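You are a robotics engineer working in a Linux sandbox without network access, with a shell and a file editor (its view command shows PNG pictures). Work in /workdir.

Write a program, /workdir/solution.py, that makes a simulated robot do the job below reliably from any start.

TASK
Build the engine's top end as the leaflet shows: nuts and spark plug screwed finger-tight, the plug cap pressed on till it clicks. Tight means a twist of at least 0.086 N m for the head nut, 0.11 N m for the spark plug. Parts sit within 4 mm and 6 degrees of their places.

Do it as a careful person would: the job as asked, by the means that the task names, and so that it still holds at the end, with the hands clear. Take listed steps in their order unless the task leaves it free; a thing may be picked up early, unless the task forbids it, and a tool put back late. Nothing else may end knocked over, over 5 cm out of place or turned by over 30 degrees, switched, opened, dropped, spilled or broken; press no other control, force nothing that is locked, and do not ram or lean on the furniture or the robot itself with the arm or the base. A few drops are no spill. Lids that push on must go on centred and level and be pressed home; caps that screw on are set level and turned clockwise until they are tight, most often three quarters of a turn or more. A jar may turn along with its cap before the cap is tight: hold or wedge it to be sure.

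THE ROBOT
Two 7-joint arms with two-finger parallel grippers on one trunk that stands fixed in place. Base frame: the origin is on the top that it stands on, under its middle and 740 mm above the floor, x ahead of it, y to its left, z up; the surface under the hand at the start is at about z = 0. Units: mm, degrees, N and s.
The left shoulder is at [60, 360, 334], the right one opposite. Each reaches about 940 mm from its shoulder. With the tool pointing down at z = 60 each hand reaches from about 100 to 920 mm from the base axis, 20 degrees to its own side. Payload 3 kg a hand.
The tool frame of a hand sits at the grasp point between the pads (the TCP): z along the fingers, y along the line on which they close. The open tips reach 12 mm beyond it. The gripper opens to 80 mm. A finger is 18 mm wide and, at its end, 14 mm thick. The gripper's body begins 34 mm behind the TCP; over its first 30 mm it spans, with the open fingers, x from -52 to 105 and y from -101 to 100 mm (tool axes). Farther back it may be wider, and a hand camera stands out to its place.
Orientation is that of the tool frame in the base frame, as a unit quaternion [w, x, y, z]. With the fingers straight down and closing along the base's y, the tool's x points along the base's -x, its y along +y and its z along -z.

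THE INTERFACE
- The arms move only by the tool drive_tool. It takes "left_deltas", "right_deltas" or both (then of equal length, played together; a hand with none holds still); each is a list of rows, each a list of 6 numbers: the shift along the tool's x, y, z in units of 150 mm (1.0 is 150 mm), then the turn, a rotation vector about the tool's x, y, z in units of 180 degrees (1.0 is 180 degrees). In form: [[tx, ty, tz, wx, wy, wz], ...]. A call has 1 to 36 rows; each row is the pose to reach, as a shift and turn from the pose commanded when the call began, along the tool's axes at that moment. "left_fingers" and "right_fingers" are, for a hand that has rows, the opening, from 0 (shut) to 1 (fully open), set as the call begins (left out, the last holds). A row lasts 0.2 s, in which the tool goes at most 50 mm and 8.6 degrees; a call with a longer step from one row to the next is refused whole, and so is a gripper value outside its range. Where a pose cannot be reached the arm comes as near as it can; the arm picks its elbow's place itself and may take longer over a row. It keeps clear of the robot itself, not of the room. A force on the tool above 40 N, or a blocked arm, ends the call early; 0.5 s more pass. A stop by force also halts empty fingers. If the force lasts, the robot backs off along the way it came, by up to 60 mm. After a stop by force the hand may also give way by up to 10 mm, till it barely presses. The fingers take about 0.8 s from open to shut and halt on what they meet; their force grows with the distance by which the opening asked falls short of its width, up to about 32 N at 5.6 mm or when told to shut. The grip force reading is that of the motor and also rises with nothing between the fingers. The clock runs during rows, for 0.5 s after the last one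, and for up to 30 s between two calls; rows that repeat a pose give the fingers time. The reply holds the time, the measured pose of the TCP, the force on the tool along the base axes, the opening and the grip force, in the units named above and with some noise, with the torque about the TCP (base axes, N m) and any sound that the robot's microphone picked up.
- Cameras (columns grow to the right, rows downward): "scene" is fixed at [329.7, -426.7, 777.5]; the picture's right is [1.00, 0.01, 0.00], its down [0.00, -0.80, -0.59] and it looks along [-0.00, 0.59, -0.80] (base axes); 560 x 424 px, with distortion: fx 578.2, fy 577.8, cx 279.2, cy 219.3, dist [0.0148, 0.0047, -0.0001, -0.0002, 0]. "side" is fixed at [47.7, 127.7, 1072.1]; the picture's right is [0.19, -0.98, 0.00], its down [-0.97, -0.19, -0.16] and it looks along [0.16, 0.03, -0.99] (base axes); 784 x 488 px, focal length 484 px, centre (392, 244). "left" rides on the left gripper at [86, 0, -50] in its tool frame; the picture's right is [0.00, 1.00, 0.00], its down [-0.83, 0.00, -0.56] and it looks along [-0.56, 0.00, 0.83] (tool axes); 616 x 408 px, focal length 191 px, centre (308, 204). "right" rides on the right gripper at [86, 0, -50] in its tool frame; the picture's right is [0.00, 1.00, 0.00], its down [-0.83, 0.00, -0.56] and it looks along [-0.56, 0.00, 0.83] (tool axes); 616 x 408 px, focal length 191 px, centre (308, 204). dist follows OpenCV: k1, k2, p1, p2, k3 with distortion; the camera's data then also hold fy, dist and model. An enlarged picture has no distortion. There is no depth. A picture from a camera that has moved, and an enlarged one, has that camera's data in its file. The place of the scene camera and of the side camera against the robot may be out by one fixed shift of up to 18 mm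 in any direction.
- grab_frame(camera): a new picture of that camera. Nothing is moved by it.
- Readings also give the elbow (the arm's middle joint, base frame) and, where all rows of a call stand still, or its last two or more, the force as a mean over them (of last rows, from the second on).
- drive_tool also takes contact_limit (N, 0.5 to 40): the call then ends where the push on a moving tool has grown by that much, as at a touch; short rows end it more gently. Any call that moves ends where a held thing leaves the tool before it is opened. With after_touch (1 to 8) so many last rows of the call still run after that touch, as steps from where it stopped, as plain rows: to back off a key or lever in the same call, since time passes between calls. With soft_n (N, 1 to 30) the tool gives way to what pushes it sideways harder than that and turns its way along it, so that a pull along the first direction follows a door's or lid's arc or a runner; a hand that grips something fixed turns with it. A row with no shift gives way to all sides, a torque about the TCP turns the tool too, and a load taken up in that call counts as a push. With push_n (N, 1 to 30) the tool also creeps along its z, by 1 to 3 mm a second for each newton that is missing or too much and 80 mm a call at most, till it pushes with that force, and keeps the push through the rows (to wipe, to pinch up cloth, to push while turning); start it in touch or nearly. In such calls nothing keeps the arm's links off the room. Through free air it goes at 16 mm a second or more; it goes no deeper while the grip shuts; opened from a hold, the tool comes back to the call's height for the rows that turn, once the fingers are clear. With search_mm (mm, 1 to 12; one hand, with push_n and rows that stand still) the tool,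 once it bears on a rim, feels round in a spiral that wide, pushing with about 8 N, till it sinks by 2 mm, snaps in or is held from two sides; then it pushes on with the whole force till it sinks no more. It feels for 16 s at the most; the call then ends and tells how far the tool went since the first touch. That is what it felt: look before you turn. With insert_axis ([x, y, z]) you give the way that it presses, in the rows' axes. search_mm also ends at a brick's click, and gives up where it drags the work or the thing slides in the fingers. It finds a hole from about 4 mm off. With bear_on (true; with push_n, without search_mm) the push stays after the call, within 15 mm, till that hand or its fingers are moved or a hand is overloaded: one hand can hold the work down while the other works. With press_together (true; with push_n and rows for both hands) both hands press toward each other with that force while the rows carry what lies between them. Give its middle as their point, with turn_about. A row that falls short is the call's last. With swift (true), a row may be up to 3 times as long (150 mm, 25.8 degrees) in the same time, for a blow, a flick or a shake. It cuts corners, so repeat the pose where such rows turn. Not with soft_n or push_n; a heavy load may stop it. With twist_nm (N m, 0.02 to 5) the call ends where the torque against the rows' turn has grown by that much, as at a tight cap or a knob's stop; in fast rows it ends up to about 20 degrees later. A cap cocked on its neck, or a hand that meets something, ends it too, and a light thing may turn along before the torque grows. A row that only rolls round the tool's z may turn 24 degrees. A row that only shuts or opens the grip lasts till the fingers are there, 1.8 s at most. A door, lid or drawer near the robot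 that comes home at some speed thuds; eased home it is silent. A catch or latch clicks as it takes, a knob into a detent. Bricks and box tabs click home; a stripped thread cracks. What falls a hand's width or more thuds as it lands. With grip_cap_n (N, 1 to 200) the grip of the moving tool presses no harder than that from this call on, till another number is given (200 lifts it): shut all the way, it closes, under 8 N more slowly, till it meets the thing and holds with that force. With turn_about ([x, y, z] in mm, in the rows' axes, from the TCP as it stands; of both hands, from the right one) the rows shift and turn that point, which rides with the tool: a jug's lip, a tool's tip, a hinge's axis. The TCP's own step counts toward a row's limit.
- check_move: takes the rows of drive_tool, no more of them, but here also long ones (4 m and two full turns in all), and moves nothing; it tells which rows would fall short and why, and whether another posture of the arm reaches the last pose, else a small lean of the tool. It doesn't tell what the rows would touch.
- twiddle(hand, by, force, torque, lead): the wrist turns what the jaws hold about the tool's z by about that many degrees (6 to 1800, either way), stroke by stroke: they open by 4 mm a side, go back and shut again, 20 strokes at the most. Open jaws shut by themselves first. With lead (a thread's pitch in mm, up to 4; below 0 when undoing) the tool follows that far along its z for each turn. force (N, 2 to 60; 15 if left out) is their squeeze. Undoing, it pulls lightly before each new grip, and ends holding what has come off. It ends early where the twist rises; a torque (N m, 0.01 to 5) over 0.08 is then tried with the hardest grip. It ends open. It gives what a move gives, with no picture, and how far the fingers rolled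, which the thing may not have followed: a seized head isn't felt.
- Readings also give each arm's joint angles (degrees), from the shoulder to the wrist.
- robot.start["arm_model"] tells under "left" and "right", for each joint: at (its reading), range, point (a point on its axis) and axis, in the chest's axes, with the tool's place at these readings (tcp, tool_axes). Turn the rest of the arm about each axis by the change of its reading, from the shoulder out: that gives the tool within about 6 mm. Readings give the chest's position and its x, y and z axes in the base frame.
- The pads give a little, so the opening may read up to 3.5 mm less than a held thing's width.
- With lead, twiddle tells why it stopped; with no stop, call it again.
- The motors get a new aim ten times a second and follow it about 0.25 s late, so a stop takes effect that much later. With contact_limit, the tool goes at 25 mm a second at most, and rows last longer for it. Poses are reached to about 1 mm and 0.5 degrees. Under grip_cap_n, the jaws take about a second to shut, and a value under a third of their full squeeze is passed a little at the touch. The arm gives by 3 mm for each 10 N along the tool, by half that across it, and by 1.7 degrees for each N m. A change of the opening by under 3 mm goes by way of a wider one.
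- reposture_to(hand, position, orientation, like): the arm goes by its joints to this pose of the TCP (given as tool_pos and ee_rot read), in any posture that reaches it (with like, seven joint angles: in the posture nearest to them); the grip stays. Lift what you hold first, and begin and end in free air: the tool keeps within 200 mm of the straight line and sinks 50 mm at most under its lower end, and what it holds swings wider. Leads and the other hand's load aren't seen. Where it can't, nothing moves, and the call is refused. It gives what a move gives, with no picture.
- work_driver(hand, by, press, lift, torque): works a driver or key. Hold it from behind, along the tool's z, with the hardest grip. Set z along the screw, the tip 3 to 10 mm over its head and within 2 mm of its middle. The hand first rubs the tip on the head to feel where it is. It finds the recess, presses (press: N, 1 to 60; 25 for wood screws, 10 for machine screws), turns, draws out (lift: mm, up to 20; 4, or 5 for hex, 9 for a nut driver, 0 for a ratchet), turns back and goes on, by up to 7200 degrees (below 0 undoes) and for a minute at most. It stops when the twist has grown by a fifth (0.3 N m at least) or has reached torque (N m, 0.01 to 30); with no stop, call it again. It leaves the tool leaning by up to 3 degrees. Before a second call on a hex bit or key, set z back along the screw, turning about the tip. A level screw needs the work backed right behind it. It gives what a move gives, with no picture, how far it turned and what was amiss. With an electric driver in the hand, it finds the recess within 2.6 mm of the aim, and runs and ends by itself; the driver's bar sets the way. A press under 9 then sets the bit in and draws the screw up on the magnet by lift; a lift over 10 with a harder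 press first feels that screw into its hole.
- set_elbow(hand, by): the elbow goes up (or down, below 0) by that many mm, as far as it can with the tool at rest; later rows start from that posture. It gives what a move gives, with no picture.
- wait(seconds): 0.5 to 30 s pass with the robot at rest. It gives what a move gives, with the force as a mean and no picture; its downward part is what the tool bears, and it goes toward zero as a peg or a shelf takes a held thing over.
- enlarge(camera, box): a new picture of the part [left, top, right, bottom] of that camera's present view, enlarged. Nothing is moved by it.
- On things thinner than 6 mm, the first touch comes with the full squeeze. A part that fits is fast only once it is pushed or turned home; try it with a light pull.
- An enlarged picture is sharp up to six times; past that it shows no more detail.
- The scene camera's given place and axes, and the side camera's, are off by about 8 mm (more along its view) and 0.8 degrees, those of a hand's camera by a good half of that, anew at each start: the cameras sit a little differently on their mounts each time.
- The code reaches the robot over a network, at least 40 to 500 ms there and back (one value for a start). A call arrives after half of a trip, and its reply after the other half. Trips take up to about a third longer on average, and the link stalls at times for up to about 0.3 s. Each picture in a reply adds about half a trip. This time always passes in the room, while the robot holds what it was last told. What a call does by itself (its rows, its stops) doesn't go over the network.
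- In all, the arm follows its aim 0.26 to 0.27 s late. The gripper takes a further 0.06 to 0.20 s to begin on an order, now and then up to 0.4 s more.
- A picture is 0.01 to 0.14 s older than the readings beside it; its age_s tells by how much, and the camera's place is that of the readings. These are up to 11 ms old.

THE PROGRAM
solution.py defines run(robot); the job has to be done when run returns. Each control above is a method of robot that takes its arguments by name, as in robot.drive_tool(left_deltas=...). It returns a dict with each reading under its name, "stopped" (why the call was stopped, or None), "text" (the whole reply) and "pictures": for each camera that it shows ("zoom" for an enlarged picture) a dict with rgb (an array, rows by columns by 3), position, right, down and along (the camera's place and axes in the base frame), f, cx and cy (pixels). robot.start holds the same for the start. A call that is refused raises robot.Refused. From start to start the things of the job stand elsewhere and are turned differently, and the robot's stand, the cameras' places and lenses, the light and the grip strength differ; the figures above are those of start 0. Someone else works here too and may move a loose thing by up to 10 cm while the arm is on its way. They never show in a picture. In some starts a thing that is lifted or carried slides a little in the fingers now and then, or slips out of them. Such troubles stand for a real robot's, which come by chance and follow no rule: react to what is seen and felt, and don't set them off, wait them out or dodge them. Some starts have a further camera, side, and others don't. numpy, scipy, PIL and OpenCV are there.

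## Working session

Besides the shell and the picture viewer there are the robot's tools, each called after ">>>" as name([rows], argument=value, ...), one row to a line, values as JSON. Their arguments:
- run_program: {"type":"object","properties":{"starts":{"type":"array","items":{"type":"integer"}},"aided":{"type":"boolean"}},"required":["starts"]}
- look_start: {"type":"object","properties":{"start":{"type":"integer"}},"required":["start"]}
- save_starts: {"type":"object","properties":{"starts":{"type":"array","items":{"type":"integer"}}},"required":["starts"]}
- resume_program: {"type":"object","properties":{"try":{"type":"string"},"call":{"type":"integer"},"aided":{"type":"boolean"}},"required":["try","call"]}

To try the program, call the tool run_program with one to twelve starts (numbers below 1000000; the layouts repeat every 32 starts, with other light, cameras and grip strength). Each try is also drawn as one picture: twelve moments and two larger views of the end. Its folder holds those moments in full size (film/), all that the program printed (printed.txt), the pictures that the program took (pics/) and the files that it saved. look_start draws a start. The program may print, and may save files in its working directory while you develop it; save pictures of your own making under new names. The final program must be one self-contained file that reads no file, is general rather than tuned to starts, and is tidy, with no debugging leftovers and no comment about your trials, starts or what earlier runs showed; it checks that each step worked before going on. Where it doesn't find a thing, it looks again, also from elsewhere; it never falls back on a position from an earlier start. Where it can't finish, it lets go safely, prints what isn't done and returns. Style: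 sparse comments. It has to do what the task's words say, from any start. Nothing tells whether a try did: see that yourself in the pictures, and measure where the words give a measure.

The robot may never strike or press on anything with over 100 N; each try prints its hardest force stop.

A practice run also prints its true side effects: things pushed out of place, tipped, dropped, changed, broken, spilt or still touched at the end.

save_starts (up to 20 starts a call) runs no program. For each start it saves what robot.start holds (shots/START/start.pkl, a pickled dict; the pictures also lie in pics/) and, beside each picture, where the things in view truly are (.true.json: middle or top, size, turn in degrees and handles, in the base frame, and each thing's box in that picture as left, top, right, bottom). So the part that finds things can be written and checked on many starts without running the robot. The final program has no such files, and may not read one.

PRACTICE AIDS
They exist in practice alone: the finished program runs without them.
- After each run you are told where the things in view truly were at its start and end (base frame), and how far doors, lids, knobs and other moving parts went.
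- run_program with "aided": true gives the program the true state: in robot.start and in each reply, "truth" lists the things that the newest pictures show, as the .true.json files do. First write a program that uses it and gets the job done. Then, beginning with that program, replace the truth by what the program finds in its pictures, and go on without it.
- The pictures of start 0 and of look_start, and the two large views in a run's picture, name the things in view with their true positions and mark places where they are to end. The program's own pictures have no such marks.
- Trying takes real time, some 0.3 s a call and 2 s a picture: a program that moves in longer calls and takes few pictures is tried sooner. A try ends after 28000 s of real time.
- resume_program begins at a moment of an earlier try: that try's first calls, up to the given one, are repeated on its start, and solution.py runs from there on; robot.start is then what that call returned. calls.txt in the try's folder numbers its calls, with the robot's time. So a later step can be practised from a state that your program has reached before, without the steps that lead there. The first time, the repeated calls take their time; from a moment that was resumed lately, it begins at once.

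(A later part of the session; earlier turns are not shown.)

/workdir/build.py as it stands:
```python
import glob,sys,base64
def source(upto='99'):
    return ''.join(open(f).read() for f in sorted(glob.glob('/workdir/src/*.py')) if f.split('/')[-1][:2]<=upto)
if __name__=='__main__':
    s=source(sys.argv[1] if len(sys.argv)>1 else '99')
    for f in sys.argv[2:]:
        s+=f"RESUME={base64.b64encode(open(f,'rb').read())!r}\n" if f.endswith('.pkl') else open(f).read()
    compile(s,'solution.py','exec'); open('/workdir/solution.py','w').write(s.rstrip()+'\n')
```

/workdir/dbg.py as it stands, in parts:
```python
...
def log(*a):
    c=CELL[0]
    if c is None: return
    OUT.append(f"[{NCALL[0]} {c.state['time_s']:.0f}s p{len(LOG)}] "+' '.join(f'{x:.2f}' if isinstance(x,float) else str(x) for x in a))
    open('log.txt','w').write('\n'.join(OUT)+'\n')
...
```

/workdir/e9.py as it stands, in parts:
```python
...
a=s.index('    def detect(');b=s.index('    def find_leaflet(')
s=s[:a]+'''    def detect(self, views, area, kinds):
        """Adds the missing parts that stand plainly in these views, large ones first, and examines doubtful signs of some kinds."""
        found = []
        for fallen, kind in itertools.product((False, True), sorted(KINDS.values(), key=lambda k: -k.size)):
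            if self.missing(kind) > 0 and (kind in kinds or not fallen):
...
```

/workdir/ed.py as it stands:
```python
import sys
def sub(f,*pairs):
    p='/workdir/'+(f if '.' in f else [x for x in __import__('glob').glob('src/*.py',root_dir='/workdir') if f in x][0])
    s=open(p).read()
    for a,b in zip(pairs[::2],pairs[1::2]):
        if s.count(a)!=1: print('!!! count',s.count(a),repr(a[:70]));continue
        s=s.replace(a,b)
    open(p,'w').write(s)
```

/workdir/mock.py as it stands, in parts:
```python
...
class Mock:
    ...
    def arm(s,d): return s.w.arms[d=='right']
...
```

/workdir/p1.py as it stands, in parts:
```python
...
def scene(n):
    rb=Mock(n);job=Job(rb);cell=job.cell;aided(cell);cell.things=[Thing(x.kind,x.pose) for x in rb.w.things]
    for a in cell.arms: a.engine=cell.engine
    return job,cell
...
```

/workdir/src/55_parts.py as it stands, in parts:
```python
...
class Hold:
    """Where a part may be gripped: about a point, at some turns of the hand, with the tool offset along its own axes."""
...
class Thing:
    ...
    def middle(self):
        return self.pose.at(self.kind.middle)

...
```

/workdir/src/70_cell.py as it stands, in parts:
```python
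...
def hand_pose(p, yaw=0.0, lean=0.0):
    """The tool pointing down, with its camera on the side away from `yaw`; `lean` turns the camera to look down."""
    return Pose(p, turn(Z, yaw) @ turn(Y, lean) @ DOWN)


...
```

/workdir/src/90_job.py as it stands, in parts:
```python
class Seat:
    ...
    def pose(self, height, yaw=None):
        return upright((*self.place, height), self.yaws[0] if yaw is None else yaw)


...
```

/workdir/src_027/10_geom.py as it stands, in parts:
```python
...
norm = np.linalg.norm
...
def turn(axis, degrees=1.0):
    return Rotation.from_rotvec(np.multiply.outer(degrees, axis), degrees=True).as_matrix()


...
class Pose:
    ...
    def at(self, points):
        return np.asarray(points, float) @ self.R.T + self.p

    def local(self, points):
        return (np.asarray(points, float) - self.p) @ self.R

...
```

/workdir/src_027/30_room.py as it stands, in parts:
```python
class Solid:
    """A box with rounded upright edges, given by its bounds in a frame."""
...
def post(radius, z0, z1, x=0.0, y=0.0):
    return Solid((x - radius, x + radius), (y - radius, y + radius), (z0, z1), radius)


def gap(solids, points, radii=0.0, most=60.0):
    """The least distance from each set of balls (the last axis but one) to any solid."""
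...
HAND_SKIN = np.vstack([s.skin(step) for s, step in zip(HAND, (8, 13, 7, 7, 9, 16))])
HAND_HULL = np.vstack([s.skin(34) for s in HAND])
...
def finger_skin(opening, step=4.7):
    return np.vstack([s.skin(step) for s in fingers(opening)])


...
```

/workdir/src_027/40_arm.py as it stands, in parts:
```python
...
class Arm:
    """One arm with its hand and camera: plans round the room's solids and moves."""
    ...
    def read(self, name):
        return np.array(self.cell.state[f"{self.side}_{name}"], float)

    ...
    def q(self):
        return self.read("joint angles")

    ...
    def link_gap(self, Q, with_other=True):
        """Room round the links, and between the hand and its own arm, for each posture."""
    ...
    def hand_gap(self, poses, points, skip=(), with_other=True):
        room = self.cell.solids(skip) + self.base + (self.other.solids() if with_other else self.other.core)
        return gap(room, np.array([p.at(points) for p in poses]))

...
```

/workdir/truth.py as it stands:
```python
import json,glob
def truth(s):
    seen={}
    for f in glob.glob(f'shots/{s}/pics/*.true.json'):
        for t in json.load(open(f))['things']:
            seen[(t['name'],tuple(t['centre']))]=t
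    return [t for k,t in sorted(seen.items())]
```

```bash
cd /workdir && cat p1.py d2.py mock.py; cat src/60_view.py | head -120
```

```text
import sys
A=sys.argv[1:];sys.argv=['x']
exec(open('/workdir/mock.py').read().split("if __name__")[0])
def scene(n):
    rb=Mock(n);job=Job(rb);cell=job.cell;aided(cell);cell.things=[Thing(x.kind,x.pose) for x in rb.w.things]
    for a in cell.arms: a.engine=cell.engine
    return job,cell
def probe(job,t,scant=False):
    cell=job.cell
    for lean in range(0,90,10):
        G=job.planner.grips(t,lean,scant);out=[]
        for a in cell.ready:
            n=r=0;best=-99
            for _,g in G:
                tool=t.pose@g.pose;Q=a.chain.postures(tool);Q=Q[(abs(Q[:,0])<150)&(abs(Q[:,2])<100)]
                if len(Q): r+=1;best=max(best,a.link_gap(Q,False).max())
                n+=bool(cell.plan(a,[tool+Z*HOVER,tool]))
            out.append((a.side,r,round(float(best)),n))
        print(lean,len(G),out,flush=True)
if __name__=='__main__':
  for n,c in ((13,(-241,-121,8)),(16,(-131,-1,9)),(31,(-75,145,19))):
    job,cell=scene(n);t=min(cell.things,key=lambda t:norm(cell.engine.local(t.middle)-c));print(n,t.kind.name)
    cell.things=[t];probe(job,t);print('scant');probe(job,t,True)
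import pickle,time,glob,sys
from build import source
from mont import mont
from dev import hcat,vcat
def log(*a): pass
def note(*a): pass
exec(source('99'))
def overlay(view,items,crop=None,size=400,flip=False):
    im=view.rgb[...,::-1].copy(); im=(255*(im/255.)**.8).astype('u1')
    x0=y0=0;s=1
    P=[view.project(pose.at(view.edges(sh,pose)[0])) for sh,pose in items]
    if crop and sum(map(len,P)):
        a=np.vstack(P);c=(a.min(0)+a.max(0))/2;h=np.ptp(a,axis=0).max()*crop/2+4
        x0,y0=c-h;s=size/(2*h)
        im=cv2.warpAffine(im,np.array([[s,0,-x0*s],[0,s,-y0*s]]),(size,size),flags=cv2.INTER_CUBIC)
    elif crop: im=cv2.resize(im,(size,size))
    for k,a in enumerate(P):
        for u in (a-(x0,y0))*s: cv2.circle(im,(int(u[0]*16),int(u[1]*16)),10,[(0,255,0),(255,0,255),(0,200,255)][k%3],-1,cv2.LINE_AA,4)
    return im[::-1,::-1].copy() if flip else im
def label(im,t):
    cv2.putText(im,t,(3,14),0,.45,(0,0,0),3);cv2.putText(im,t,(3,14),0,.45,(0,255,255),1);return im
np.set_printoptions(precision=2,suppress=True,linewidth=170)
def tune(make,params,score,steps=(.8,.4,.2,.1)):
    p=dict(params);best=score(make(**p))
    for s in steps:
        for k in p:
            for d in (1,-1):
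                for _ in range(6):
                    q=dict(p);q[k]=round(q[k]+d*s,2);v=score(make(**q))
                    if v<=best:break
                    p,best=q,v
    return p,best
def load(run):
    d=sorted(glob.glob(f'/workdir/runs/{run}*'))[0] if run else sorted(glob.glob('/workdir/runs/*'))[-1]
    out=[]
    for r in pickle.load(open(d+'/log.pkl','rb')):
        v=View.__new__(View);v.rgb=r['rgb'] if not isinstance(r['rgb'],bytes) else cv2.imdecode(np.frombuffer(r['rgb'],'u1'),1);v.f=r['f'];v.centre=r['centre'];v.given=Pose(*r['given']);v.pose=Pose(*r['pose']);v.fields={};v.rec=r
        v.screens=[block(s.within(Pose(p,R))) for p,R,w in r['tools'] for s in HAND[:2]+fingers(w)]
        out.append(v)
    return out
def shape_of(n): return KINDS[n].shape if n in KINDS else globals()[n]
def sheet(V,idx,cols=4,scale=.75,marks=True,name='v/a.png'):
    ims=[]
    for i in idx:
        v=V[i];im=overlay(v,[(shape_of(n),Pose(p,R)) for n,p,R in v.rec['items']] if marks else [],flip=True)
        ims.append(label(cv2.resize(im,None,fx=scale,fy=scale,interpolation=cv2.INTER_AREA),f"{i} {v.rec['hand'][0]} {v.rec['t']:.0f}s {v.rec['tag']}"))
    cv2.imwrite(name,mont(ims,cols))
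"""Kinematic stand-in for the robot: catches Python errors and planning faults offline."""
import sys,os,pickle
os.environ['OMP_NUM_THREADS']='1'
from build import source
from truth import truth
exec(source('99'));exec(open('/workdir/dbg.py').read())
def rim_scores(view,poses):
    t=[t for t in CELL[0].robot.w.things if norm((t.pose.p-poses[0].p)[:2])<4]
    return np.array([2.*bool(t and abs(t[0].pose.p[2]-p.p[2])<.6) for p in poses])
for k in KINDS.values():
    if k.looks is shiny: k.looks=lambda *a:True
COL={'reed valve':(40,40,45),'base gasket':(60,140,80),'head gasket':(210,110,40),'barrel':(60,60,65),'plug cap':(200,40,40),'spark plug':(230,230,225)}
def ik(a,P):
    c=a.chain;q=a.q
    for _ in range(25):
        R,t=c.frames(q);R,t=R[0],t[0];T=Pose(t[6],R[6])@c.home
        e=np.r_[P.p-T.p,200*np.radians(rotvec(P.R@T.R.T))]
        if norm(e)<.02: return q
        ax=np.einsum('kij,kj->ki',R,c.axes);pt=np.einsum('kij,kj->ki',R,c.points)+t
        J=np.c_[np.cross(ax,T.p-pt),200*ax].T
        J=J*np.sqrt(W:=np.clip(np.minimum(q-c.limits[:,0],c.limits[:,1]-q)/8,.01,1))
        q=np.clip(q+np.sqrt(W)*np.degrees(J.T@np.linalg.solve(J@J.T+20*np.eye(6),e)),*c.limits.T)
    return q if norm(e)<2 else None
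class Mock:
    class Refused(Exception): pass
    def __init__(s,n,events=None):
        s.start=pickle.load(open(f'/workdir/shots/{n}/start.pkl','rb'));s.start['truth']=T=truth(n)
        s.w=Cell(s);aided(s.w);s.st={k:v for k,v in s.start.items() if k!='pictures'};s.w.state=s.st;s.held={};s.events=events or {}
        for t in T:
            if t['tilt']:
                k=KINDS[NAMES.get(t['name'],t['name'])];P=k.laid(turn(Z,t['yaw'])@turn(Y,t['tilt']))
                s.w.things.append(Thing(k,P+np.r_[t['centre'][:2],t['foot_top_z'][0]]))
            if t['name']=='top end leaflet': s.leaf=upright(t['centre'][:2]+[0],t['yaw'])@Pose((0,-97,0))
        s.n=0
    def put(s,a,q):
        P=a.chain.tool(q)[0];d=a.side
        s.st.update({d+'_joint angles':q,d+'_tool_pos':P.p,d+'_ee_rot':np.roll(Rotation.from_matrix(P.R).as_quat(),1)})
        if d in s.held: s.held[d][0].pose=P@s.held[d][1]
    def arm(s,d): return s.w.arms[d=='right']
    def reply(s,**k):
        s.st['time_s']+=1
        return dict(s.st,**{'stopped':None,'text':'','pictures':{},**k})
    def floor(s,t,free=False):
        p=s.w.engine.local(t.pose.p)
        for seat in LEAFLET_STEPS:
            if seat.kind is t.kind and norm(p[:2]-seat.place)<3 and p[2]>45: return seat.stop if seat.pitch else seat.rest
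        z=t.pose.p[2]-t.pose.at(t.kind.corners)[:,2].min()
        return z+max([h for sh,h in [(CASE[0],6)] if sh.distance(p*vec(1,1,0)+Z)<0]+[0])
    def clash(s,a,what):
        P=a.pose;sk=[x[0] for x in s.held.values()]
        g=gap(s.w.solids(sk+['next job','leaflet']),P.at(np.vstack([HAND_SKIN,finger_skin(a.opening+1.5)]))[None])[0];l=a.link_gap(a.q[None],False)[0]
        if g<-1.5 or l<-3: log('MOCK clash',what,a.side,g,l,P.p)
    def drive_tool(s,contact_limit=None,**k):
        d='left' if 'left_deltas' in k else 'right';a=s.arm(d);rows=np.array(k[d+'_deltas'])*vec(150,150,150,180,180,180);out={}
        steps=np.diff(np.vstack([np.zeros(6),rows]),axis=0)
        if len(rows)>36 or norm(steps[:,:3],axis=1).max()>50.01 or (norm(steps[:,3:],axis=1)>np.where(norm(steps[:,3:5],axis=1)<.01,24,8.6)).any(): raise s.Refused('rows')
        if d+'_fingers' in k:
            w=80*k[d+'_fingers']
            if d in s.held and w>a.opening: s.drop(d)
            if w<1 and d not in s.held:
                for t in s.w.things:
                    pts=a.pose.local(np.vstack([x.skin(2) for x in t.solids()]));m=(abs(pts[:,0])<9)&(pts[:,2]<12)&(pts[:,2]>-8)&(abs(pts[:,1])<a.opening/2+1)
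                    if m.any():
                        w=np.ptp(pts[m,1]);t.pose=t.pose-a.pose.R[:,1]*(pts[m,1].max()-w/2);s.held[d]=(t,a.pose.inv@t.pose)
                        w=min((h.width for h in t.kind.holds),key=lambda x:abs(x-w));break
            s.st[d+'_grip_width']=a.opening if d in s.held and w<1 else w
        start=a.aim;F=np.zeros(3)
        for r in rows:
            P=a.aim=start@Pose(r[:3],turn(r[3:]))
            if d in s.held:
                t,h=s.held[d];deep=s.floor(Thing(t.kind,P@h))-(P@h).p[2]
                if 0<deep<25: P=P+Z*deep;F=Z*2*deep
                if t.kind.name=='plug cap' and deep>4 and deep<25 and P.p[2]>200: out['heard']='snap'
            q=ik(a,P)
            if q is None: out['text']='out of reach';a.aim=a.pose;break
            s.put(a,q)
            if contact_limit and F[2]-a.force[2]>contact_limit: out['stopped']="as much as was asked row's line";a.aim=P;F=F*.5;break
        s.clash(a,'drive');s.st[d+'_ft_torque']=np.zeros(3);s.st[d+'_wrist_force']=s.st[d+'_mean force']=F
        if d in s.held and a.pose.p[2]>150 and s.events.get(s.held[d][0].kind.name):
            t=s.held[d][0];R=s.events.pop(t.kind.name);s.held.pop(d);s.st[d+'_grip_width']=0;t.pose=t.kind.laid(R)+s.w.engine.at((-60,-220,0));log('MOCK slip')
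        return s.reply(**out)
    def drop(s,d):
        t=s.held.pop(d)[0];t.pose=t.pose+Z*(s.floor(t)-t.pose.p[2])
    def reposture_to(s,hand,position,orientation,like):
        a=s.arm(hand);s.put(a,np.array(like));a.aim=a.pose;s.clash(a,'travel');return s.reply()
    def twiddle(s,hand,**k):
        a=s.arm(hand)
        if hand in s.held: s.drop(hand)
        t=min(s.w.things,key=lambda t:norm(t.middle-a.pose.p));t.pose=t.pose-6*Z;s.put(a,ik(a,a.pose-6*Z));a.aim=a.pose;s.st[hand+'_grip_width']=20
        return s.reply(stopped='the twist rose',**{'fingers rolled':1800})
    def wait(s,seconds): return s.reply()
    def grab_frame(s,camera): return s.reply(pictures={camera:s.render(camera,(0,0,616,408))})
    def enlarge(s,camera,box): return s.reply(pictures={'zoom':s.render(camera,box)})
    def render(s,camera,box):
        C=s.arm(camera).pose@LENS;k=616/(box[2]-box[0])
        pic=dict(position=C.p,right=C.R[:,0],down=C.R[:,1],along=C.R[:,2],f=FOCAL*k,cx=(308-box[0])*k,cy=(204-box[1])*k,rgb=np.full((408,616,3),110,'u1'))
        v=View(pic);faces=[]
        items=[(t.kind.shape,t.pose,COL.get(t.kind.name,(190,190,190))) for t in s.w.things]+[(ENGINE,s.w.engine,(160,160,165)),(LEAFLET,s.leaf,(240,240,230))]
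        for sh,P,c in items:
            e=P.local(C.p);c=np.array(c)
            for b in sh.bodies:
                n=len(b.low);polys=[np.array([b.low[i],b.low[(i+1)%n],b.high[(i+1)%n],b.high[i]]) for i in range(n)]+[b.high,b.low]
                for poly,nm,o in zip(polys,b.normals,b.offsets):
                    if nm@e>o: faces.append((P.at(poly),c*(.6+.4*(P.R@nm)@unit(vec(.4,.3,.8)))))
        zb=np.zeros((408,616),'f4');im=pic['rgb'];U,W=np.meshgrid((np.arange(616)-v.centre[0])/v.f,(np.arange(408)-v.centre[1])/v.f)
        for poly,c in faces:
            q=C.local(poly)
            if q[:,2].min()<10: continue
            uv=v.pixels(q);x0,y0=np.maximum(uv.min(0)-1,0).astype(int);x1,y1=np.minimum(uv.max(0)+2,(616,408)).astype(int)
            if x1<=x0 or y1<=y0: continue
            m=np.zeros((y1-y0,x1-x0),'u1');cv2.fillConvexPoly(m,np.int32((uv-(x0,y0))*16),1,cv2.LINE_8,4)
            nm=np.cross(q[1]-q[0],q[len(q)//2+(len(q)>4)]-q[0]) if len(q)>4 else np.cross(q[1]-q[0],q[2]-q[0]);S=np.s_[y0:y1,x0:x1];z=(nm[0]*U[S]+nm[1]*W[S]+nm[2])/(nm@q[0]+1e-9)
            m=(m>0)&(z>zb[S]);zb[S][m]=z[m];im[S][m]=c
        for sh,P,c in items:
            pts,tn,w=sh.seen_from(P.local(C.p));q=C.local(P.at(pts));uv=v.pixels(q).round().astype(int);ok=(uv>=0).all(1)&(uv<(616,408)).all(1)&(q[:,2]>10)
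            ok[ok]=q[ok,2]<1/np.maximum(zb[uv[ok,1],uv[ok,0]],1e-6)+3
            for a,b in zip(v.project(P.at(pts[ok]-tn[ok]*.7)),v.project(P.at(pts[ok]+tn[ok]*.7))): cv2.line(im,np.int32(a*16).tolist(),np.int32(b*16).tolist(),(np.array(c)*.4+(90 if c[0]<70 and c[1]<70 else 0)).tolist(),1,cv2.LINE_AA,4)
        return pic
if os.environ.get('HOOK'): exec(open('/workdir/'+os.environ['HOOK']).read())
def play(n,events=None,stop=99,survey=False):
    os.makedirs(f'/workdir/m/{n}',exist_ok=True);os.chdir('/workdir');rb=Mock(n,events);os.chdir(f'/workdir/m/{n}');OUT.clear();LOG.clear();NCALL[0]=0
    for f in os.listdir('.'): os.remove(f)
    job=Job(rb);cell=job.cell;aided(cell);CELL[0]=cell;t=time.time()
    cell.things=[] if survey else [Thing(x.kind,x.pose) for x in rb.w.things]
    for a in cell.arms: a.engine=cell.engine
    try:
        if survey: job.finder.find_leaflet();job.finder.survey()
        job.build()
    except Exception: print(traceback.format_exc()[-900:])
    print(n,'built',len(job.built),'calls',NCALL[0],f'{time.time()-t:.0f}s','clashes',sum('MOCK clash' in l for l in OUT),'takes',sum('] take' in l for l in OUT),flush=True);dump()
if __name__=='__main__':
    for n in sys.argv[1:]: play(int(n))
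def sample(image, uv):
    flat = uv.reshape(-1, 2).astype(np.float32)
    rows = np.pad(flat, ((0, -len(flat) % 4096 + 4096), (0, 0))).reshape(-1, 4096, 2)
    found = cv2.remap(image, rows, None, cv2.INTER_LINEAR, borderValue=(128,) * 4)
    return found.reshape(-1, image.shape[2])[:len(flat)].reshape(*uv.shape[:-1], -1)


def packed(field):
    return np.clip(64 * field + 128.5, 0, 255).astype(np.uint8)


def unpacked(field):
    return (field - np.float32(128)) / 64


def doubled(normals):
    x, y = normals[..., 0], normals[..., 1]
    return np.stack([x * x - y * y, 2 * x * y], -1)


def edge_field(image):
    """Thin ridges on a picture's sharp edges, near 1 whatever their contrast, as cosine and sine of twice their normal."""
    xx = yy = xy = soft = 0
    for channel in cv2.split(image):
        smooth = cv2.GaussianBlur(np.sqrt(channel + np.float32(4)), (0, 0), 0.8)
        gx, gy = cv2.Scharr(smooth, -1, 1, 0) / 32, cv2.Scharr(smooth, -1, 0, 1) / 32
        xx, yy, xy = xx + gx * gx, yy + gy * gy, xy + gx * gy
        soft = soft + cv2.GaussianBlur(gx, (0, 0), 3) ** 2 + cv2.GaussianBlur(gy, (0, 0), 3) ** 2
    sharp = np.maximum(np.sqrt(xx + yy) - np.sqrt(soft), 0) ** 2
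    floor = np.float32(0.01 + 4 * np.percentile(sharp[::3, ::3], 60))
    return np.dstack([xx - yy, 2 * xy]) * (sharp / (xx + yy + 1e-6) / (cv2.dilate(sharp, np.ones((3, 3))) + floor))[..., None]


def by_direction(normals, weights):
    """Shares out the weights of edge points among six directions."""
    return weights[..., None] * (normals @ (turn(Z, np.arange(0, 180, 30)) @ X)[:, :2].T) ** 4


def all_round(sums, weights):
    """One score from the sums of edges by direction, in which the weakest counts for half: a mere line scores low."""
    total = weights.sum(-1, keepdims=True) + 1e-6
    return (sums.sum(-1) / total[..., 0] + (sums / (weights + 0.004 * total)).min(-1)) / 2


class View:
    """A picture, the pose of its camera, and the bodies that stand in its way."""

    def __init__(self, picture, mount=Pose()):
        axes = np.array([picture["right"], picture["down"], picture["along"]]).T
        self.given = Pose(picture["position"], Rotation.from_matrix(axes).as_matrix())
        self.pose = self.given @ mount
        self.rgb, self.f = picture["rgb"], float(picture["f"])
        self.centre = np.float32([picture["cx"] - 0.5, picture["cy"] - 0.5])
        self.screens, self.fields = [], {}

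    def behind(self, solids):
        """The same view with more things in its way."""
        corners = np.c_[(vec(*self.rgb.shape[1::-1]) * ((0, 0), (1, 0), (1, 1), (0, 1)) - self.centre) / self.f, np.ones(4)]
        inward = unit(np.cross(corners, np.roll(corners, -1, 0)))
        other = copy.copy(self)
        other.screens = self.screens + [block(s) for s in solids if (inward @ self.pose.local(s.pose.p)).min() > -norm(s.half)]
        return other

    def pixels(self, seen):
        return self.centre + self.f * seen[..., :2] / np.maximum(seen[..., 2:], 1e-3)

    def project(self, points):
        return self.pixels(self.pose.local(points))

    def scale(self, point):
        return self.f / max(self.pose.local(point)[2], 20)

    def shows(self, points, border=2):
        uv = self.project(points)
        ok = (uv > border).all(1) & (uv < vec(*self.rgb.shape[1::-1]) - 1 - border).all(1)
        for body in self.screens:
            ok[ok] = ~body.hides(points[ok], self.pose.p)
        return ok

    def colours(self, points):
        return sample(self.rgb, self.project(points))[self.shows(points)] + 3.0 if len(points) else np.zeros((0, 3))

    def field(self, blur=0.0):
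        level = round(2 * np.log2(blur)) if blur > 0.7 else None
        if not self.fields:
            self.fields[None] = packed(edge_field(self.rgb))
        if level not in self.fields:
            sigma = 2 ** (level / 2)
            gain = np.float32(np.hypot(1, sigma / 0.9) ** 0.8)
            self.fields[level] = packed(gain * cv2.GaussianBlur(unpacked(self.fields[None]), (0, 0), sigma))
        return self.fields[level]

    def edges(self, shape, pose):
        points, tangents, weights = shape.seen_from(pose.local(self.pose.p))
        keep = self.shows(pose.at(points))
        return points[keep], tangents[keep], weights[keep]

    def trace(self, points, tangents):
        """Where edge points (camera frame) show, their normals there, and how much they are foreshortened."""
        uv = self.pixels(points)
        along = (self.pixels(points + 0.1 * tangents) - uv) * points[..., 2:] / (0.1 * self.f)
        length = np.maximum(norm(along, axis=-1), 1e-6)
        return uv, along[..., ::-1] * vec(1, -1) / length[..., None], length

    def response(self, uv, normals, blur=0.0):
        return dot(unpacked(sample(self.field(blur), uv)), doubled(normals))


def match(shape, views, poses, blur):
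    """How well the shape's edges show, 0 to 1, at each of some poses that lie near the first."""
    R, p = np.array([x.R for x in poses]), np.array([x.p for x in poses])
    sums, counts = np.zeros((2, len(poses), 6))
    for view in views:
        points, tangents, weights = view.edges(shape, poses[0])
        if len(points) < 8:
            continue
        thin = slice(None, None, len(points) * len(poses) // 60000 + 1)
        rot = (view.pose.R.T @ R).transpose(0, 2, 1)
        uv, normals, length = view.trace(points[thin] @ rot + view.pose.local(p)[:, None], tangents[thin] @ rot)
        shares = by_direction(normals, weights[thin] * length * thin.step)
```

```bash
cd /workdir && cp -r src src_030 && python3 - <<'E'
from ed import sub
sub('30_','''TRUNK = [post(50, 0, 70), Solid((-110, 55), (-32, 32), (60, 130)),''','''TRUNK = [post(50, 0, 50), post(40, 50, 65), post(30, 65, 105), Solid((-110, 56), (-27, 27), (105, 130)),''','post(100, 0, 158, x, y)','post(97, 0, 158, x, y)')
sub('55_','for z in heights for x in (0, 5, -5)]','for z in heights for x in (0, 5, -5, 8, -8)]',
 '''(-2, 11, 10), (28, 9, 60), (-28, 9, 60))],''','''(-2, 11, 10), (28, 9, 60), (-28, 9, 60))],
                [Hold(turn(Z, a) @ (x, 0, 9), 63, (a, a + 180), abs(x)) for a in (0, 90) for x in (8, -8, 15, -15, 22, -22)],''')
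E
OMP_NUM_THREADS=1 timeout 500 python3 p1.py
```

```text
13 dowel
0 0 [('left', 0, -99, 0), ('right', 0, -99, 0)]
10 0 [('left', 0, -99, 0), ('right', 0, -99, 0)]
20 0 [('left', 0, -99, 0), ('right', 0, -99, 0)]
30 0 [('left', 0, -99, 0), ('right', 0, -99, 0)]
40 0 [('left', 0, -99, 0), ('right', 0, -99, 0)]
50 2 [('left', 0, -99, 0), ('right', 2, 1, 0)]
60 0 [('left', 0, -99, 0), ('right', 0, -99, 0)]
70 0 [('left', 0, -99, 0), ('right', 0, -99, 0)]
80 0 [('left', 0, -99, 0), ('right', 0, -99, 0)]
scant
0 0 [('left', 0, -99, 0), ('right', 0, -99, 0)]
10 0 [('left', 0, -99, 0), ('right', 0, -99, 0)]
20 6 [('left', 6, 19, 6), ('right', 6, 19, 6)]
30 0 [('left', 0, -99, 0), ('right', 0, -99, 0)]
40 4 [('left', 0, -99, 0), ('right', 4, 29, 4)]
50 4 [('left', 0, -99, 0), ('right', 4, 4, 0)]
60 0 [('left', 0, -99, 0), ('right', 0, -99, 0)]
70 0 [('left', 0, -99, 0), ('right', 0, -99, 0)]
80 0 [('left', 0, -99, 0), ('right', 0, -99, 0)]
16 nut
0 0 [('left', 0, -99, 0), ('right', 0, -99, 0)]
10 0 [('left', 0, -99, 0), ('right', 0, -99, 0)]
20 0 [('left', 0, -99, 0), ('right', 0, -99, 0)]
30 0 [('left', 0, -99, 0), ('right', 0, -99, 0)]
40 0 [('left', 0, -99, 0), ('right', 0, -99, 0)]
50 0 [('left', 0, -99, 0), ('right', 0, -99, 0)]
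60 0 [('left', 0, -99, 0), ('right', 0, -99, 0)]
70 0 [('left', 0, -99, 0), ('right', 0, -99, 0)]
80 0 [('left', 0, -99, 0), ('right', 0, -99, 0)]
scant
0 0 [('left', 0, -99, 0), ('right', 0, -99, 0)]
10 0 [('left', 0, -99, 0), ('right', 0, -99, 0)]
20 0 [('left', 0, -99, 0), ('right', 0, -99, 0)]
30 0 [('left', 0, -99, 0), ('right', 0, -99, 0)]
40 0 [('left', 0, -99, 0), ('right', 0, -99, 0)]
50 0 [('left', 0, -99, 0), ('right', 0, -99, 0)]
60 0 [('left', 0, -99, 0), ('right', 0, -99, 0)]
70 0 [('left', 0, -99, 0), ('right', 0, -99, 0)]
80 0 [('left', 0, -99, 0), ('right', 0, -99, 0)]
31 head gasket
0 0 [('left', 0, -99, 0), ('right', 0, -99, 0)]
10 0 [('left', 0, -99, 0), ('right', 0, -99, 0)]
20 0 [('left', 0, -99, 0), ('right', 0, -99, 0)]
30 0 [('left', 0, -99, 0), ('right', 0, -99, 0)]
40 0 [('left', 0, -99, 0), ('right', 0, -99, 0)]
50 0 [('left', 0, -99, 0), ('right', 0, -99, 0)]
60 0 [('left', 0, -99, 0), ('right', 0, -99, 0)]
70 0 [('left', 0, -99, 0), ('right', 0, -99, 0)]
80 0 [('left', 0, -99, 0), ('right', 0, -99, 0)]
scant
0 0 [('left', 0, -99, 0), ('right', 0, -99, 0)]
10 0 [('left', 0, -99, 0), ('right', 0, -99, 0)]
20 0 [('left', 0, -99, 0), ('right', 0, -99, 0)]
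30 0 [('left', 0, -99, 0), ('right', 0, -99, 0)]
40 0 [('left', 0, -99, 0), ('right', 0, -99, 0)]
50 0 [('left', 0, -99, 0), ('right', 0, -99, 0)]
60 0 [('left', 0, -99, 0), ('right', 0, -99, 0)]
70 0 [('left', 0, -99, 0), ('right', 0, -99, 0)]
80 0 [('left', 0, -99, 0), ('right', 0, -99, 0)]
```

```bash
cd /workdir && cat > p3.py <<'E'
import sys
exec(open('/workdir/p1.py').read().split("if __name__")[0].replace('.read().split("','X') if 0 else open('/workdir/p1.py').read().rsplit("if __name__",1)[0])
for n,c in ((16,(-131,-1,9)),(31,(-75,145,19))):
    job,cell=scene(n);t=min(cell.things,key=lambda t:norm(cell.engine.local(t.middle)-c));print(n,t.kind.name,t.pose.p,t.pose.yaw,cell.engine.p)
    print([(x.kind.name,*x.middle.round()) for x in cell.things if norm(x.middle-t.middle)<160])
    cell.things=[t];out=[]
    groups=dict(cell.fixed);groups.pop('bench');groups['base']=[s for a in cell.arms for s in a.base]
    for hold in list(t.kind.scant_holds)+list(t.kind.holds):
        for yaw in hold.yaws:
            for lean in range(-40,41,5):
                tool=t.pose@hand_pose(hold.point,yaw,lean)@Pose(hold.offset);op=hold.width+7
                tool+=Z*max(0,1.5-tool.at(finger_skin(op))[:,2].min())
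                H=np.array([(tool+Z*h).at(HAND_HULL) for h in (0,40,70)])
                g={k:gap(v,H,most=20).min() for k,v in groups.items() if k in('engine','base','rack')};g['floor']=H[0][:,2].min()-2
                out.append((min(g.values()),yaw,lean,hold.point,hold.offset,tool,op))
    out.sort(key=lambda o:-o[0])
    for o in out[:8]:
        tool=o[5];H=np.array([(tool+Z*h).at(HAND_SKIN) for h in (0,15,40,70)]);F=np.array([(tool+Z*h).at(finger_skin(o[6])) for h in (0,15,40,70)])
        print(o[:5],{k:(round(gap(v,H,most=20).min(),1),round(gap(v,F,most=20).min(),1)) for k,v in groups.items() if k in('engine','base','rack')},H[0][:,2].min())
E
OMP_NUM_THREADS=1 timeout 550 python3 p3.py
```

```text
16 nut [189. 354.   0.] -52.0 [320. 355.   0.]
[('head gasket', np.float64(245.0), np.float64(500.0), np.float64(19.0)), ('nut', np.float64(189.0), np.float64(354.0), np.float64(9.0)), ('nut', np.float64(228.0), np.float64(226.0), np.float64(9.0)), ('plug cap', np.float64(221.0), np.float64(312.0), np.float64(24.0))]
(np.float64(-2.8401764849988496), 270, -15, (0, 0, 15), (8, 0, -8)) {'engine': (np.float64(-2.8), np.int64(20)), 'rack': (np.float64(20.0), np.int64(20)), 'base': (np.float64(-3.2), np.float64(15.0))} 29.668397822507252
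(np.float64(-2.8642853569970157), 270, -20, (0, 0, 15), (8, 0, -8)) {'engine': (np.float64(-6.6), np.float64(18.2)), 'rack': (np.float64(20.0), np.int64(20)), 'base': (np.float64(1.6), np.float64(15.8))} 18.893544073699886
(np.float64(-2.8642853569970157), 270, -20, (0, 0, 10), (8, 0, -8)) {'engine': (np.float64(-8.5), np.float64(18.4)), 'rack': (np.float64(20.0), np.int64(20)), 'base': (np.float64(1.6), np.float64(15.8))} 14.966656993379887
(np.float64(-3.1801132282941325), 260, -15, (0, 0, 15), (8, 0, -8)) {'engine': (np.float64(-8.7), np.int64(20)), 'rack': (np.float64(20.0), np.int64(20)), 'base': (np.float64(-3.2), np.float64(19.7))} 29.668397822507252
(np.float64(-3.1801132282941325), 260, -15, (0, 0, 10), (8, 0, -8)) {'engine': (np.float64(-8.9), np.int64(20)), 'rack': (np.float64(20.0), np.int64(20)), 'base': (np.float64(-3.2), np.float64(19.7))} 24.668397822507252
(np.float64(-3.273874307101366), 190, -25, (0, 0, 15), (-5, 0, -8)) {'engine': (np.float64(-9.1), np.int64(20)), 'rack': (np.int64(20), np.int64(20)), 'base': (np.float64(-3.7), np.float64(6.0))} 13.58309550613456
(np.float64(-3.671316737237987), 190, -25, (0, 0, 23), (0, 0, 0)) {'engine': (np.float64(-10.5), np.int64(20)), 'rack': (np.int64(20), np.int64(20)), 'base': (np.float64(-2.6), np.float64(7.2))} 12.219541901137864
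(np.float64(-3.9096318016181755), 270, -20, (0, 0, 15), (0, 0, -8)) {'engine': (np.float64(-2.2), np.int64(20)), 'rack': (np.float64(20.0), np.int64(20)), 'base': (np.float64(-5.3), np.float64(9.5))} 21.629705220305237
31 head gasket [195. 300.  18.] -89.99999999999999 [270. 155.   0.]
[('base gasket', np.float64(195.0), np.float64(400.0), np.float64(19.0)), ('barrel', np.float64(302.0), np.float64(296.0), np.float64(33.0)), ('head gasket', np.float64(195.0), np.float64(300.0), np.float64(19.0)), ('nut', np.float64(153.0), np.float64(173.0), np.float64(9.0)), ('nut', np.float64(157.0), np.float64(216.0), np.float64(9.0)), ('spark plug', np.float64(216.0), np.float64(248.0), np.float64(36.0))]
(np.float64(6.941025412943972), 270, -20, array([-0., -2., 11.]), (0, 0, 0)) {'engine': (np.float64(2.9), np.float64(20.0)), 'rack': (np.float64(20.0), np.float64(-3.4)), 'base': (np.float64(9.2), np.int64(20))} 28.11216425401797
(np.float64(6.695116978020991), 270, -15, array([0., 0., 9.]), (0, 0, 0)) {'engine': (np.float64(4.4), np.float64(20.0)), 'rack': (np.float64(20.0), np.float64(-4.9)), 'base': (np.float64(6.7), np.int64(20))} 36.011543573014876
(np.float64(6.695116978020991), 270, -15, array([ 0.,  0., 11.]), (0, 0, 0)) {'engine': (np.float64(4.9), np.int64(20)), 'rack': (np.int64(20), np.float64(-2.9)), 'base': (np.float64(6.7), np.int64(20))} 38.011543573014876
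(np.float64(5.949784288154802), 270, -15, array([ 0.,  2., 11.]), (0, 0, 0)) {'engine': (np.float64(3.5), np.int64(20)), 'rack': (np.int64(20), np.float64(-2.9)), 'base': (np.float64(8.5), np.int64(20))} 38.011543573014876
(np.float64(5.698077469637269), 270, -20, array([0., 0., 9.]), (0, 0, 0)) {'engine': (np.float64(1.0), np.float64(20.0)), 'rack': (np.float64(20.0), np.float64(-5.4)), 'base': (np.float64(11.0), np.int64(20))} 26.11216425401797
(np.float64(5.698077469637269), 270, -20, array([ 0.,  0., 11.]), (0, 0, 0)) {'engine': (np.float64(1.7), np.float64(20.0)), 'rack': (np.float64(20.0), np.float64(-3.4)), 'base': (np.float64(11.0), np.int64(20))} 28.11216425401797
(np.float64(5.120421388561226), 270, -5, array([0., 8., 9.]), (0, 0, 0)) {'engine': (np.float64(4.6), np.float64(20.0)), 'rack': (np.int64(20), np.float64(-3.3)), 'base': (np.float64(6.3), np.int64(20))} 55.529734053486905
(np.float64(4.879666828284911), 270, -15, array([-0., -2., 11.]), (0, 0, 0)) {'engine': (np.float64(6.6), np.int64(20)), 'rack': (np.int64(20), np.float64(-2.9)), 'base': (np.float64(4.9), np.int64(20))} 38.011543573014876
```

```bash
cd /workdir && python3 - <<'E'
from ed import sub
sub('30_','post(97, 0, 158, x, y)','post(100, 0, 158, x, y)')
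sub('55_','for z in heights for x in (0, 5, -5, 8, -8)]','for z in heights for x in (0, 5, -5)]',
 '''                 for x, z, penalty in ((0, 9, 0), (0, 11, 10), (2, 11, 10), (-2, 11, 10), (28, 9, 60), (-28, 9, 60))],
                [Hold(turn(Z, a) @ (x, 0, 9), 63, (a, a + 180), abs(x)) for a in (0, 90) for x in (8, -8, 15, -15, 22, -22)],''',
 '''                 for x, z, penalty in ((0, 9, 0), (0, 11, 10), (2, 11, 10), (-2, 11, 10), (28, 9, 60), (-28, 9, 60),
                                       (0, 13.5, 40), (7, 13.5, 45), (-7, 13.5, 45), (13, 13.5, 50), (-13, 13.5, 50))],''')
sub('85_','''        if arm.pose.at(finger_skin(arm.opening))[:, 2].min() > thing.pose.at(thing.kind.corners)[:, 2].max() - 3 and thing.middle[2] < 4:
''','''        if arm.pose.at(finger_skin(arm.opening))[:, 2].min() > thing.pose.at(thing.kind.corners)[:, 2].max() - 2:
''')
E
(OMP_NUM_THREADS=1 timeout 500 python3 mock.py 13 > o0.txt 2>&1 &) ; OMP_NUM_THREADS=1 timeout 500 python3 mock.py 31; sleep 20; cat o0.txt; grep -E "take|clash|TROUBLE|FAILED|drag" m/13/log.txt m/31/log.txt | cut -c1-170
```

```text
Traceback (most recent call last):
  File "<string>", line 2024, in attempt
  File "<string>", line 1897, in bring
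  File "<string>", line 1100, in go
  File "<string>", line 393, in travel
  File "<string>", line 390, in route
Failed: no free way for the right arm

During handling of the above exception, another exception occurred:

Traceback (most recent call last):
  File "/workdir/mock.py", line 128, in play
    job.build()
    ~~~~~~~~~^^
  File "<string>", line 2062, in build
  File "<string>", line 73, in mount
  File "<string>", line 2043, in mount
  File "<string>", line 2033, in attempt
  File "<string>", line 2019, in recover
Failed: a part could not be put down

31 built 8 calls 470 82s clashes 10 takes 12
m/13/log.txt:[0 0s p0] take reed valve right 20.00 [ 0.  0. 47.] 39 [109. -24.   0.] 0.00
m/13/log.txt:[33 33s p4] take dowel right 0.00 [ 0.  0. 16.] 24 [-206. -278.    0.] 0.00
m/13/log.txt:[73 73s p8] take dowel right 25.00 [ 1.37 -7.79 18.14] 24 [-241. -121.    0.] 0.00
m/13/log.txt:[106 106s p11] take dowel right 0.00 [ 0.  0. 16.] 24 [-160. -280.    0.] 0.00
m/13/log.txt:[144 144s p15] take base gasket left 10.00 [  0. -28.   9.] 77 [-75. 245.  18.] 0.00
m/13/log.txt:[185 185s p19] take barrel left 0.00 [ 0.  0. 68.] 80 [ 72.39 102.     0.  ] 0.00
m/13/log.txt:[223 223s p23] take head gasket right 0.00 [ 0.   0.  13.5] 77 [-75. 145.  18.] 0.00
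m/13/log.txt:[241 240s p25] MOCK clash drive right -1.71 18.77 [244.83 300.01  28.29]
m/13/log.txt:[242 241s p25] MOCK clash drive right -1.71 18.77 [244.83 300.01  28.29]
m/13/log.txt:[269 269s p27] take head left 0.00 [ 0.  0. 17.] 80 [ 54. 301.   0.] 0.00
m/13/log.txt:[308 308s p31] take nut right 0.00 [ 0.  0. 17.] 27 [-127.   27.    0.] 0.00
m/13/log.txt:[346 346s p35] take nut right 0.00 [ 0.  0. 17.] 27 [ -92. -323.    0.] 0.00
m/13/log.txt:[382 382s p39] take nut right 0.00 [ 0.  0. 17.] 27 [105. -86.   0.] 0.00
m/13/log.txt:[416 416s p43] take nut right 25.00 [-1.15 -0.   24.36] 28 [   7. -149.    0.] 0.00
m/13/log.txt:[448 448s p49] take nut left 25.00 [ 0.39  1.08 24.36] 28 [   6.99 -148.83   -0.36] 0.00
m/13/log.txt:[478 478s p52] take nut right 0.00 [ 0.  0. 17.] 27 [ -80. -340.    0.] 0.00
m/13/log.txt:[517 517s p56] take spark plug right 0.00 [ 0.  0. 49.] 26 [-130.  -16.    0.] 0.00
m/13/log.txt:[555 555s p60] take plug cap right 0.00 [ 0.  0. 40.] 33 [  -3. -199.    0.] 0.00
m/31/log.txt:[0 0s p0] take spark plug right 0.00 [ 0.  0. 49.] 26 [-54.  93.   0.] 0.00
m/31/log.txt:[29 29s p3] take head gasket right 0.00 [ 0.  13.  13.5] 77 [-75. 145.  18.] 0.00
m/31/log.txt:[45 44s p5] MOCK clash drive right -1.68 9.78 [207.88 299.97  28.32]
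m/31/log.txt:[46 45s p5] MOCK clash drive right -1.68 9.78 [207.88 299.97  28.32]
m/31/log.txt:[49 48s p5] MOCK clash travel right 60.00 -17.11 [247.91 282.47 358.74]
m/31/log.txt:[63 62s p6] MOCK clash drive right -1.68 58.92 [  40.98 -151.36   10.32]
m/31/log.txt:[64 63s p6] MOCK clash drive right -1.68 58.92 [  40.98 -151.36   10.32]
m/31/log.txt:[65 64s p6] MOCK clash drive right -2.94 57.85 [  40.98 -151.36    9.06]
m/31/log.txt:[66 66s p6] take nut right 0.00 [ 0.  0. 17.] 27 [-113.   61.    0.] 0.00
m/31/log.txt:[100 100s p9] take reed valve right 0.00 [ 0.  0. 47.] 39 [112. -16.   0.] 0.00
m/31/log.txt:[133 133s p13] take dowel right 20.00 [ 0.  0. 16.] 24 [  13. -154.    0.] 0.00
m/31/log.txt:[176 176s p17] take dowel right 0.00 [ 0.  0. 16.] 24 [146. -90.   0.] 0.00
m/31/log.txt:[211 211s p21] take base gasket left 10.00 [ 0. 28.  9.] 77 [-75. 245.  18.] 0.00
m/31/log.txt:[256 256s p25] take barrel right 0.00 [ 0.  0. 68.] 80 [ 32.21 140.74   0.  ] 0.00
m/31/log.txt:[298 298s p29] take head gasket right 0.00 [ 0.  0. 12.] 77 [-240.01 -300.      0.  ] 0.00
m/31/log.txt:[315 314s p31] MOCK clash drive right -1.81 49.01 [  29.7  -144.83   10.19]
m/31/log.txt:[316 315s p31] MOCK clash drive right -2.51 48.82 [  29.7  -144.83    9.49]
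m/31/log.txt:[317 316s p31] MOCK clash drive right -3.21 48.63 [  29.7  -144.83    8.79]
m/31/log.txt:[318 317s p31] MOCK clash drive right -3.21 48.63 [  29.7  -144.83    8.79]
m/31/log.txt:[354 354s p33] take head left 0.00 [ 0.  0. 27.] 80 [ 74. 278.   0.] 0.00
m/31/log.txt:[409 409s p37] take nut right 0.00 [ 0.  0. 17.] 27 [-151. -244.    0.] 0.00
m/31/log.txt:[455 455s p41] take nut right 0.00 [ 0.  0. 17.] 27 [-117.   18.    0.] 0.00
m/31/log.txt:[467 467s p43] TROUBLE no free way for the right arm
m/31/log.txt:[470 470s p43] FAILED a part could not be put down
```

```bash
cd /workdir && cat o0.txt; python3 - <<'E'
from ed import sub
sub('55_','(0, 13.5, 40), (7, 13.5, 45), (-7, 13.5, 45), (13, 13.5, 50), (-13, 13.5, 50)','(0, 13.5, 250), (7, 13.5, 255), (-7, 13.5, 255), (13, 13.5, 260), (-13, 13.5, 260)')
E
cat > h5.py <<'E'
_route=Arm.route
def route(self,goal):
    shell=np.vstack([HAND_HULL,finger_skin(self.opening,30),self.load]);Q=np.array([self.q,goal])
    l,l2,h=self.link_gap(Q),self.link_gap(Q,False),self.hand_gap(self.chain.tool(Q),shell)
    if min(l.min(),h.min()-8)<12: log('ROUTE',self.side,l,l2,h,Q.round(),self.pose.p,self.other.q.round())
    return _route(self,goal)
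Arm.route=route
E
HOOK=h5.py OMP_NUM_THREADS=1 timeout 500 python3 mock.py 31 | tail -1; grep -E -A1 "ROUTE|travel|TROUBLE" m/31/log.txt | cut -c1-250
```

```text
13 built 13 calls 594 103s clashes 2 takes 16
31 built 8 calls 470 82s clashes 10 takes 12
[1 1s p0] ROUTE left [42.18 24.47] [42.18 24.47] [18.39 60.  ] [[ -8. -39.  -5. 146.  -3.  72. -11.]
 [ 20. -45.   0. 100.   0. 125.  20.]] [394.5 444.6 386.6] [40.  6.  5. 98. -1. 76. 45.]
--
[30 30s p3] ROUTE right [ 60.   -16.68] [60.    8.44] [46.66  4.47] [[-19.  10.  72. 154. 157. -25.  24.]
 [ 67.  40.  12.  97. -11.  44. -96.]] [ 230.51 -184.4   117.57] [ 20. -45.   0. 100.   0. 125.  20.]
--
[48 48s p5] ROUTE right [30.65 42.  ] [ 3.25 42.  ] [16.82 12.26] [[  65.   25.   15.   90.   -7.   66.  -99.]
 [ 123.    9.  -35.  160. -159.  -14.   97.]] [207.88 299.96 300.  ] [ 20. -45.   0. 100.   0. 125.  20.]
[49 48s p5] MOCK clash travel right 60.00 -17.11 [247.91 282.47 358.74]
[56 56s p6] in hand [ 0.3  -0.02 -0.12] [-0.   -0.    0.02] 1.26 63.00
--
[69 69s p6] ROUTE right [46.42 29.18] [46.42 29.81] [12.47 12.36] [[ 132.    9.  -45.  160. -155.  -15.   93.]
 [  67.    8.   14.  113.   -2.   59.  -20.]] [  40.99 -151.36   79.06] [ 40. -10.   0. 110.   0.  80.  40.]
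--
[85 85s p8] ROUTE right [17.12 60.  ] [29.83 60.  ] [-0.9 60. ] [[ 67.   8.  14. 113.  -2.  59. -21.]
 [ 25. -20.   9. 145.   4.  55.  71.]] [156.98 215.96 300.  ] [ 20. -45.   0. 100.   0. 125.  20.]
--
[230 230s p23] ROUTE left [20.23 60.  ] [20.23 60.  ] [ 5.49 60.  ] [[ -46.   15.   45.  161.  150.  -21.   28.]
 [  17.  -38.   19.  155.   18.   70. -156.]] [222.91 400.01  72.33] [ 20. -10.   0. 110.   0.  80.  20.]
--
[300 300s p29] ROUTE right [60.   29.29] [60.   29.29] [60.  19.6] [[  71.   -5.    0.  129.    0.   56.   32.]
 [ 130.    9.  -39.  158. -160.  -16.  102.]] [227.06 120.44 300.  ] [ 20. -45.   0. 100.   0. 125.  20.]
--
[322 322s p31] ROUTE right [40.74 37.72] [40.74 60.  ] [16.8  48.24] [[ 130.   10.  -41.  159. -153.  -15.   93.]
 [  64.    3.    4.  119.   -0.   57.   68.]] [  29.7  -144.83   75.  ] [ 40. -10.   0. 110.   0.  80.  40.]
--
[456 456s p41] ROUTE right [60.   43.12] [60. 60.] [ 60.   -13.87] [[ 65.   6.   1. 116.  -0.  58. -96.]
 [ 28.   1.  53. 123.  -1.  57.  55.]] [299.23 160.4  302.42] [ 20. -45.   0. 100.   0. 125.  20.]
--
[467 467s p43] ROUTE right [28.81 41.96] [28.81 41.96] [ 7.03 60.  ] [[ 42.  31.  36. 127. -34.  32.  78.]
 [ 49.   1.  16. 122.  -0.  57. -65.]] [152.97 173.    75.  ] [ 20. -45.   0. 100.   0. 125.  20.]
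[467 467s p43] TROUBLE no free way for the right arm
[468 468s p43] ROUTE right [28.81 60.  ] [28.81 19.69] [ 7.03 58.38] [[ 42.  31.  36. 127. -34.  32.  78.]
 [ 64.  44.  11.  59.  -8.  78.  64.]] [152.97 173.    75.  ] [ 20. -45.   0. 100.   0. 125.  20.]
[469 469s p43] ROUTE right [28.81 60.  ] [28.81 19.69] [ 7.03 58.38] [[ 42.  31.  36. 127. -34.  32.  78.]
 [ 64.  44.  11.  59.  -8.  78.  64.]] [152.97 173.    75.  ] [ 20. -45.   0. 100.   0. 125.  20.]
[470 470s p43] ROUTE right [28.81 60.  ] [28.81 19.69] [ 7.03 58.38] [[ 42.  31.  36. 127. -34.  32.  78.]
 [ 64.  44.  11.  59.  -8.  78.  64.]] [152.97 173.    75.  ] [ 20. -45.   0. 100.   0. 125.  20.]
```

```bash
cd /workdir && python3 - <<'E'
from ed import sub
sub('70_','''        links, hand = min(8, arm.link_gap(arm.q[None])[0] - 2), min(4, arm.hand_gap([now], shell)[0] - 1)
''','''        links, hand = min(8, arm.link_gap(arm.q[None], False)[0] - 2), min(4, arm.hand_gap([now], shell, (), False)[0] - 1)
''','''arm.link_gap(path[1:]).min() > links and arm.hand_gap(poses, shell).min() > hand:''','''arm.link_gap(path[1:], False).min() > links and arm.hand_gap(poses, shell, (), False).min() > hand:''')
E
(OMP_NUM_THREADS=1 timeout 560 python3 mock.py 4 14 9 > o0.txt 2>&1 &) ; OMP_NUM_THREADS=1 timeout 560 python3 mock.py 31 0 29 | tail -12; sleep 15; cat o0.txt; for n in 31 0 29 4 14 9; do grep -E "clash|TROUBLE|FAILED|drag" m/$n/log.txt | cut -c1-170 | head -8; echo; done
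```

```text
31 built 13 calls 644 69s clashes 10 takes 16
[45 44s p5] MOCK clash drive right -1.68 9.78 [207.88 299.97  28.32]
[46 45s p5] MOCK clash drive right -1.68 9.78 [207.88 299.97  28.32]
[49 48s p5] MOCK clash travel right 60.00 -17.11 [247.91 282.47 358.74]
[63 62s p6] MOCK clash drive right -1.68 58.92 [  40.98 -151.36   10.32]
[64 63s p6] MOCK clash drive right -1.68 58.92 [  40.98 -151.36   10.32]
[65 64s p6] MOCK clash drive right -2.94 57.85 [  40.98 -151.36    9.06]
[315 314s p31] MOCK clash drive right -1.81 49.01 [  29.7  -144.83   10.19]
[316 315s p31] MOCK clash drive right -2.51 48.82 [  29.7  -144.83    9.49]

[125 124s p13] MOCK clash drive left -11.48 38.33 [275.38 517.12  69.42]
[127 126s p14] MOCK clash drive left -11.30 38.35 [275.6  516.99  69.59]
[146 145s p15] MOCK clash drive left -12.72 59.51 [154.69 134.56  68.33]
[720 720s p82] TROUBLE the plug cap was not found
[902 902s p108] TROUBLE the plug cap was not found


[223 223s p35] TROUBLE the dowel was not found
[459 459s p72] TROUBLE the dowel was not found
[651 651s p101] TROUBLE the dowel was not found



grep: m/29/log.txt: No such file or directory
grep: m/14/log.txt: No such file or directory
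grep: m/9/log.txt: No such file or directory
```

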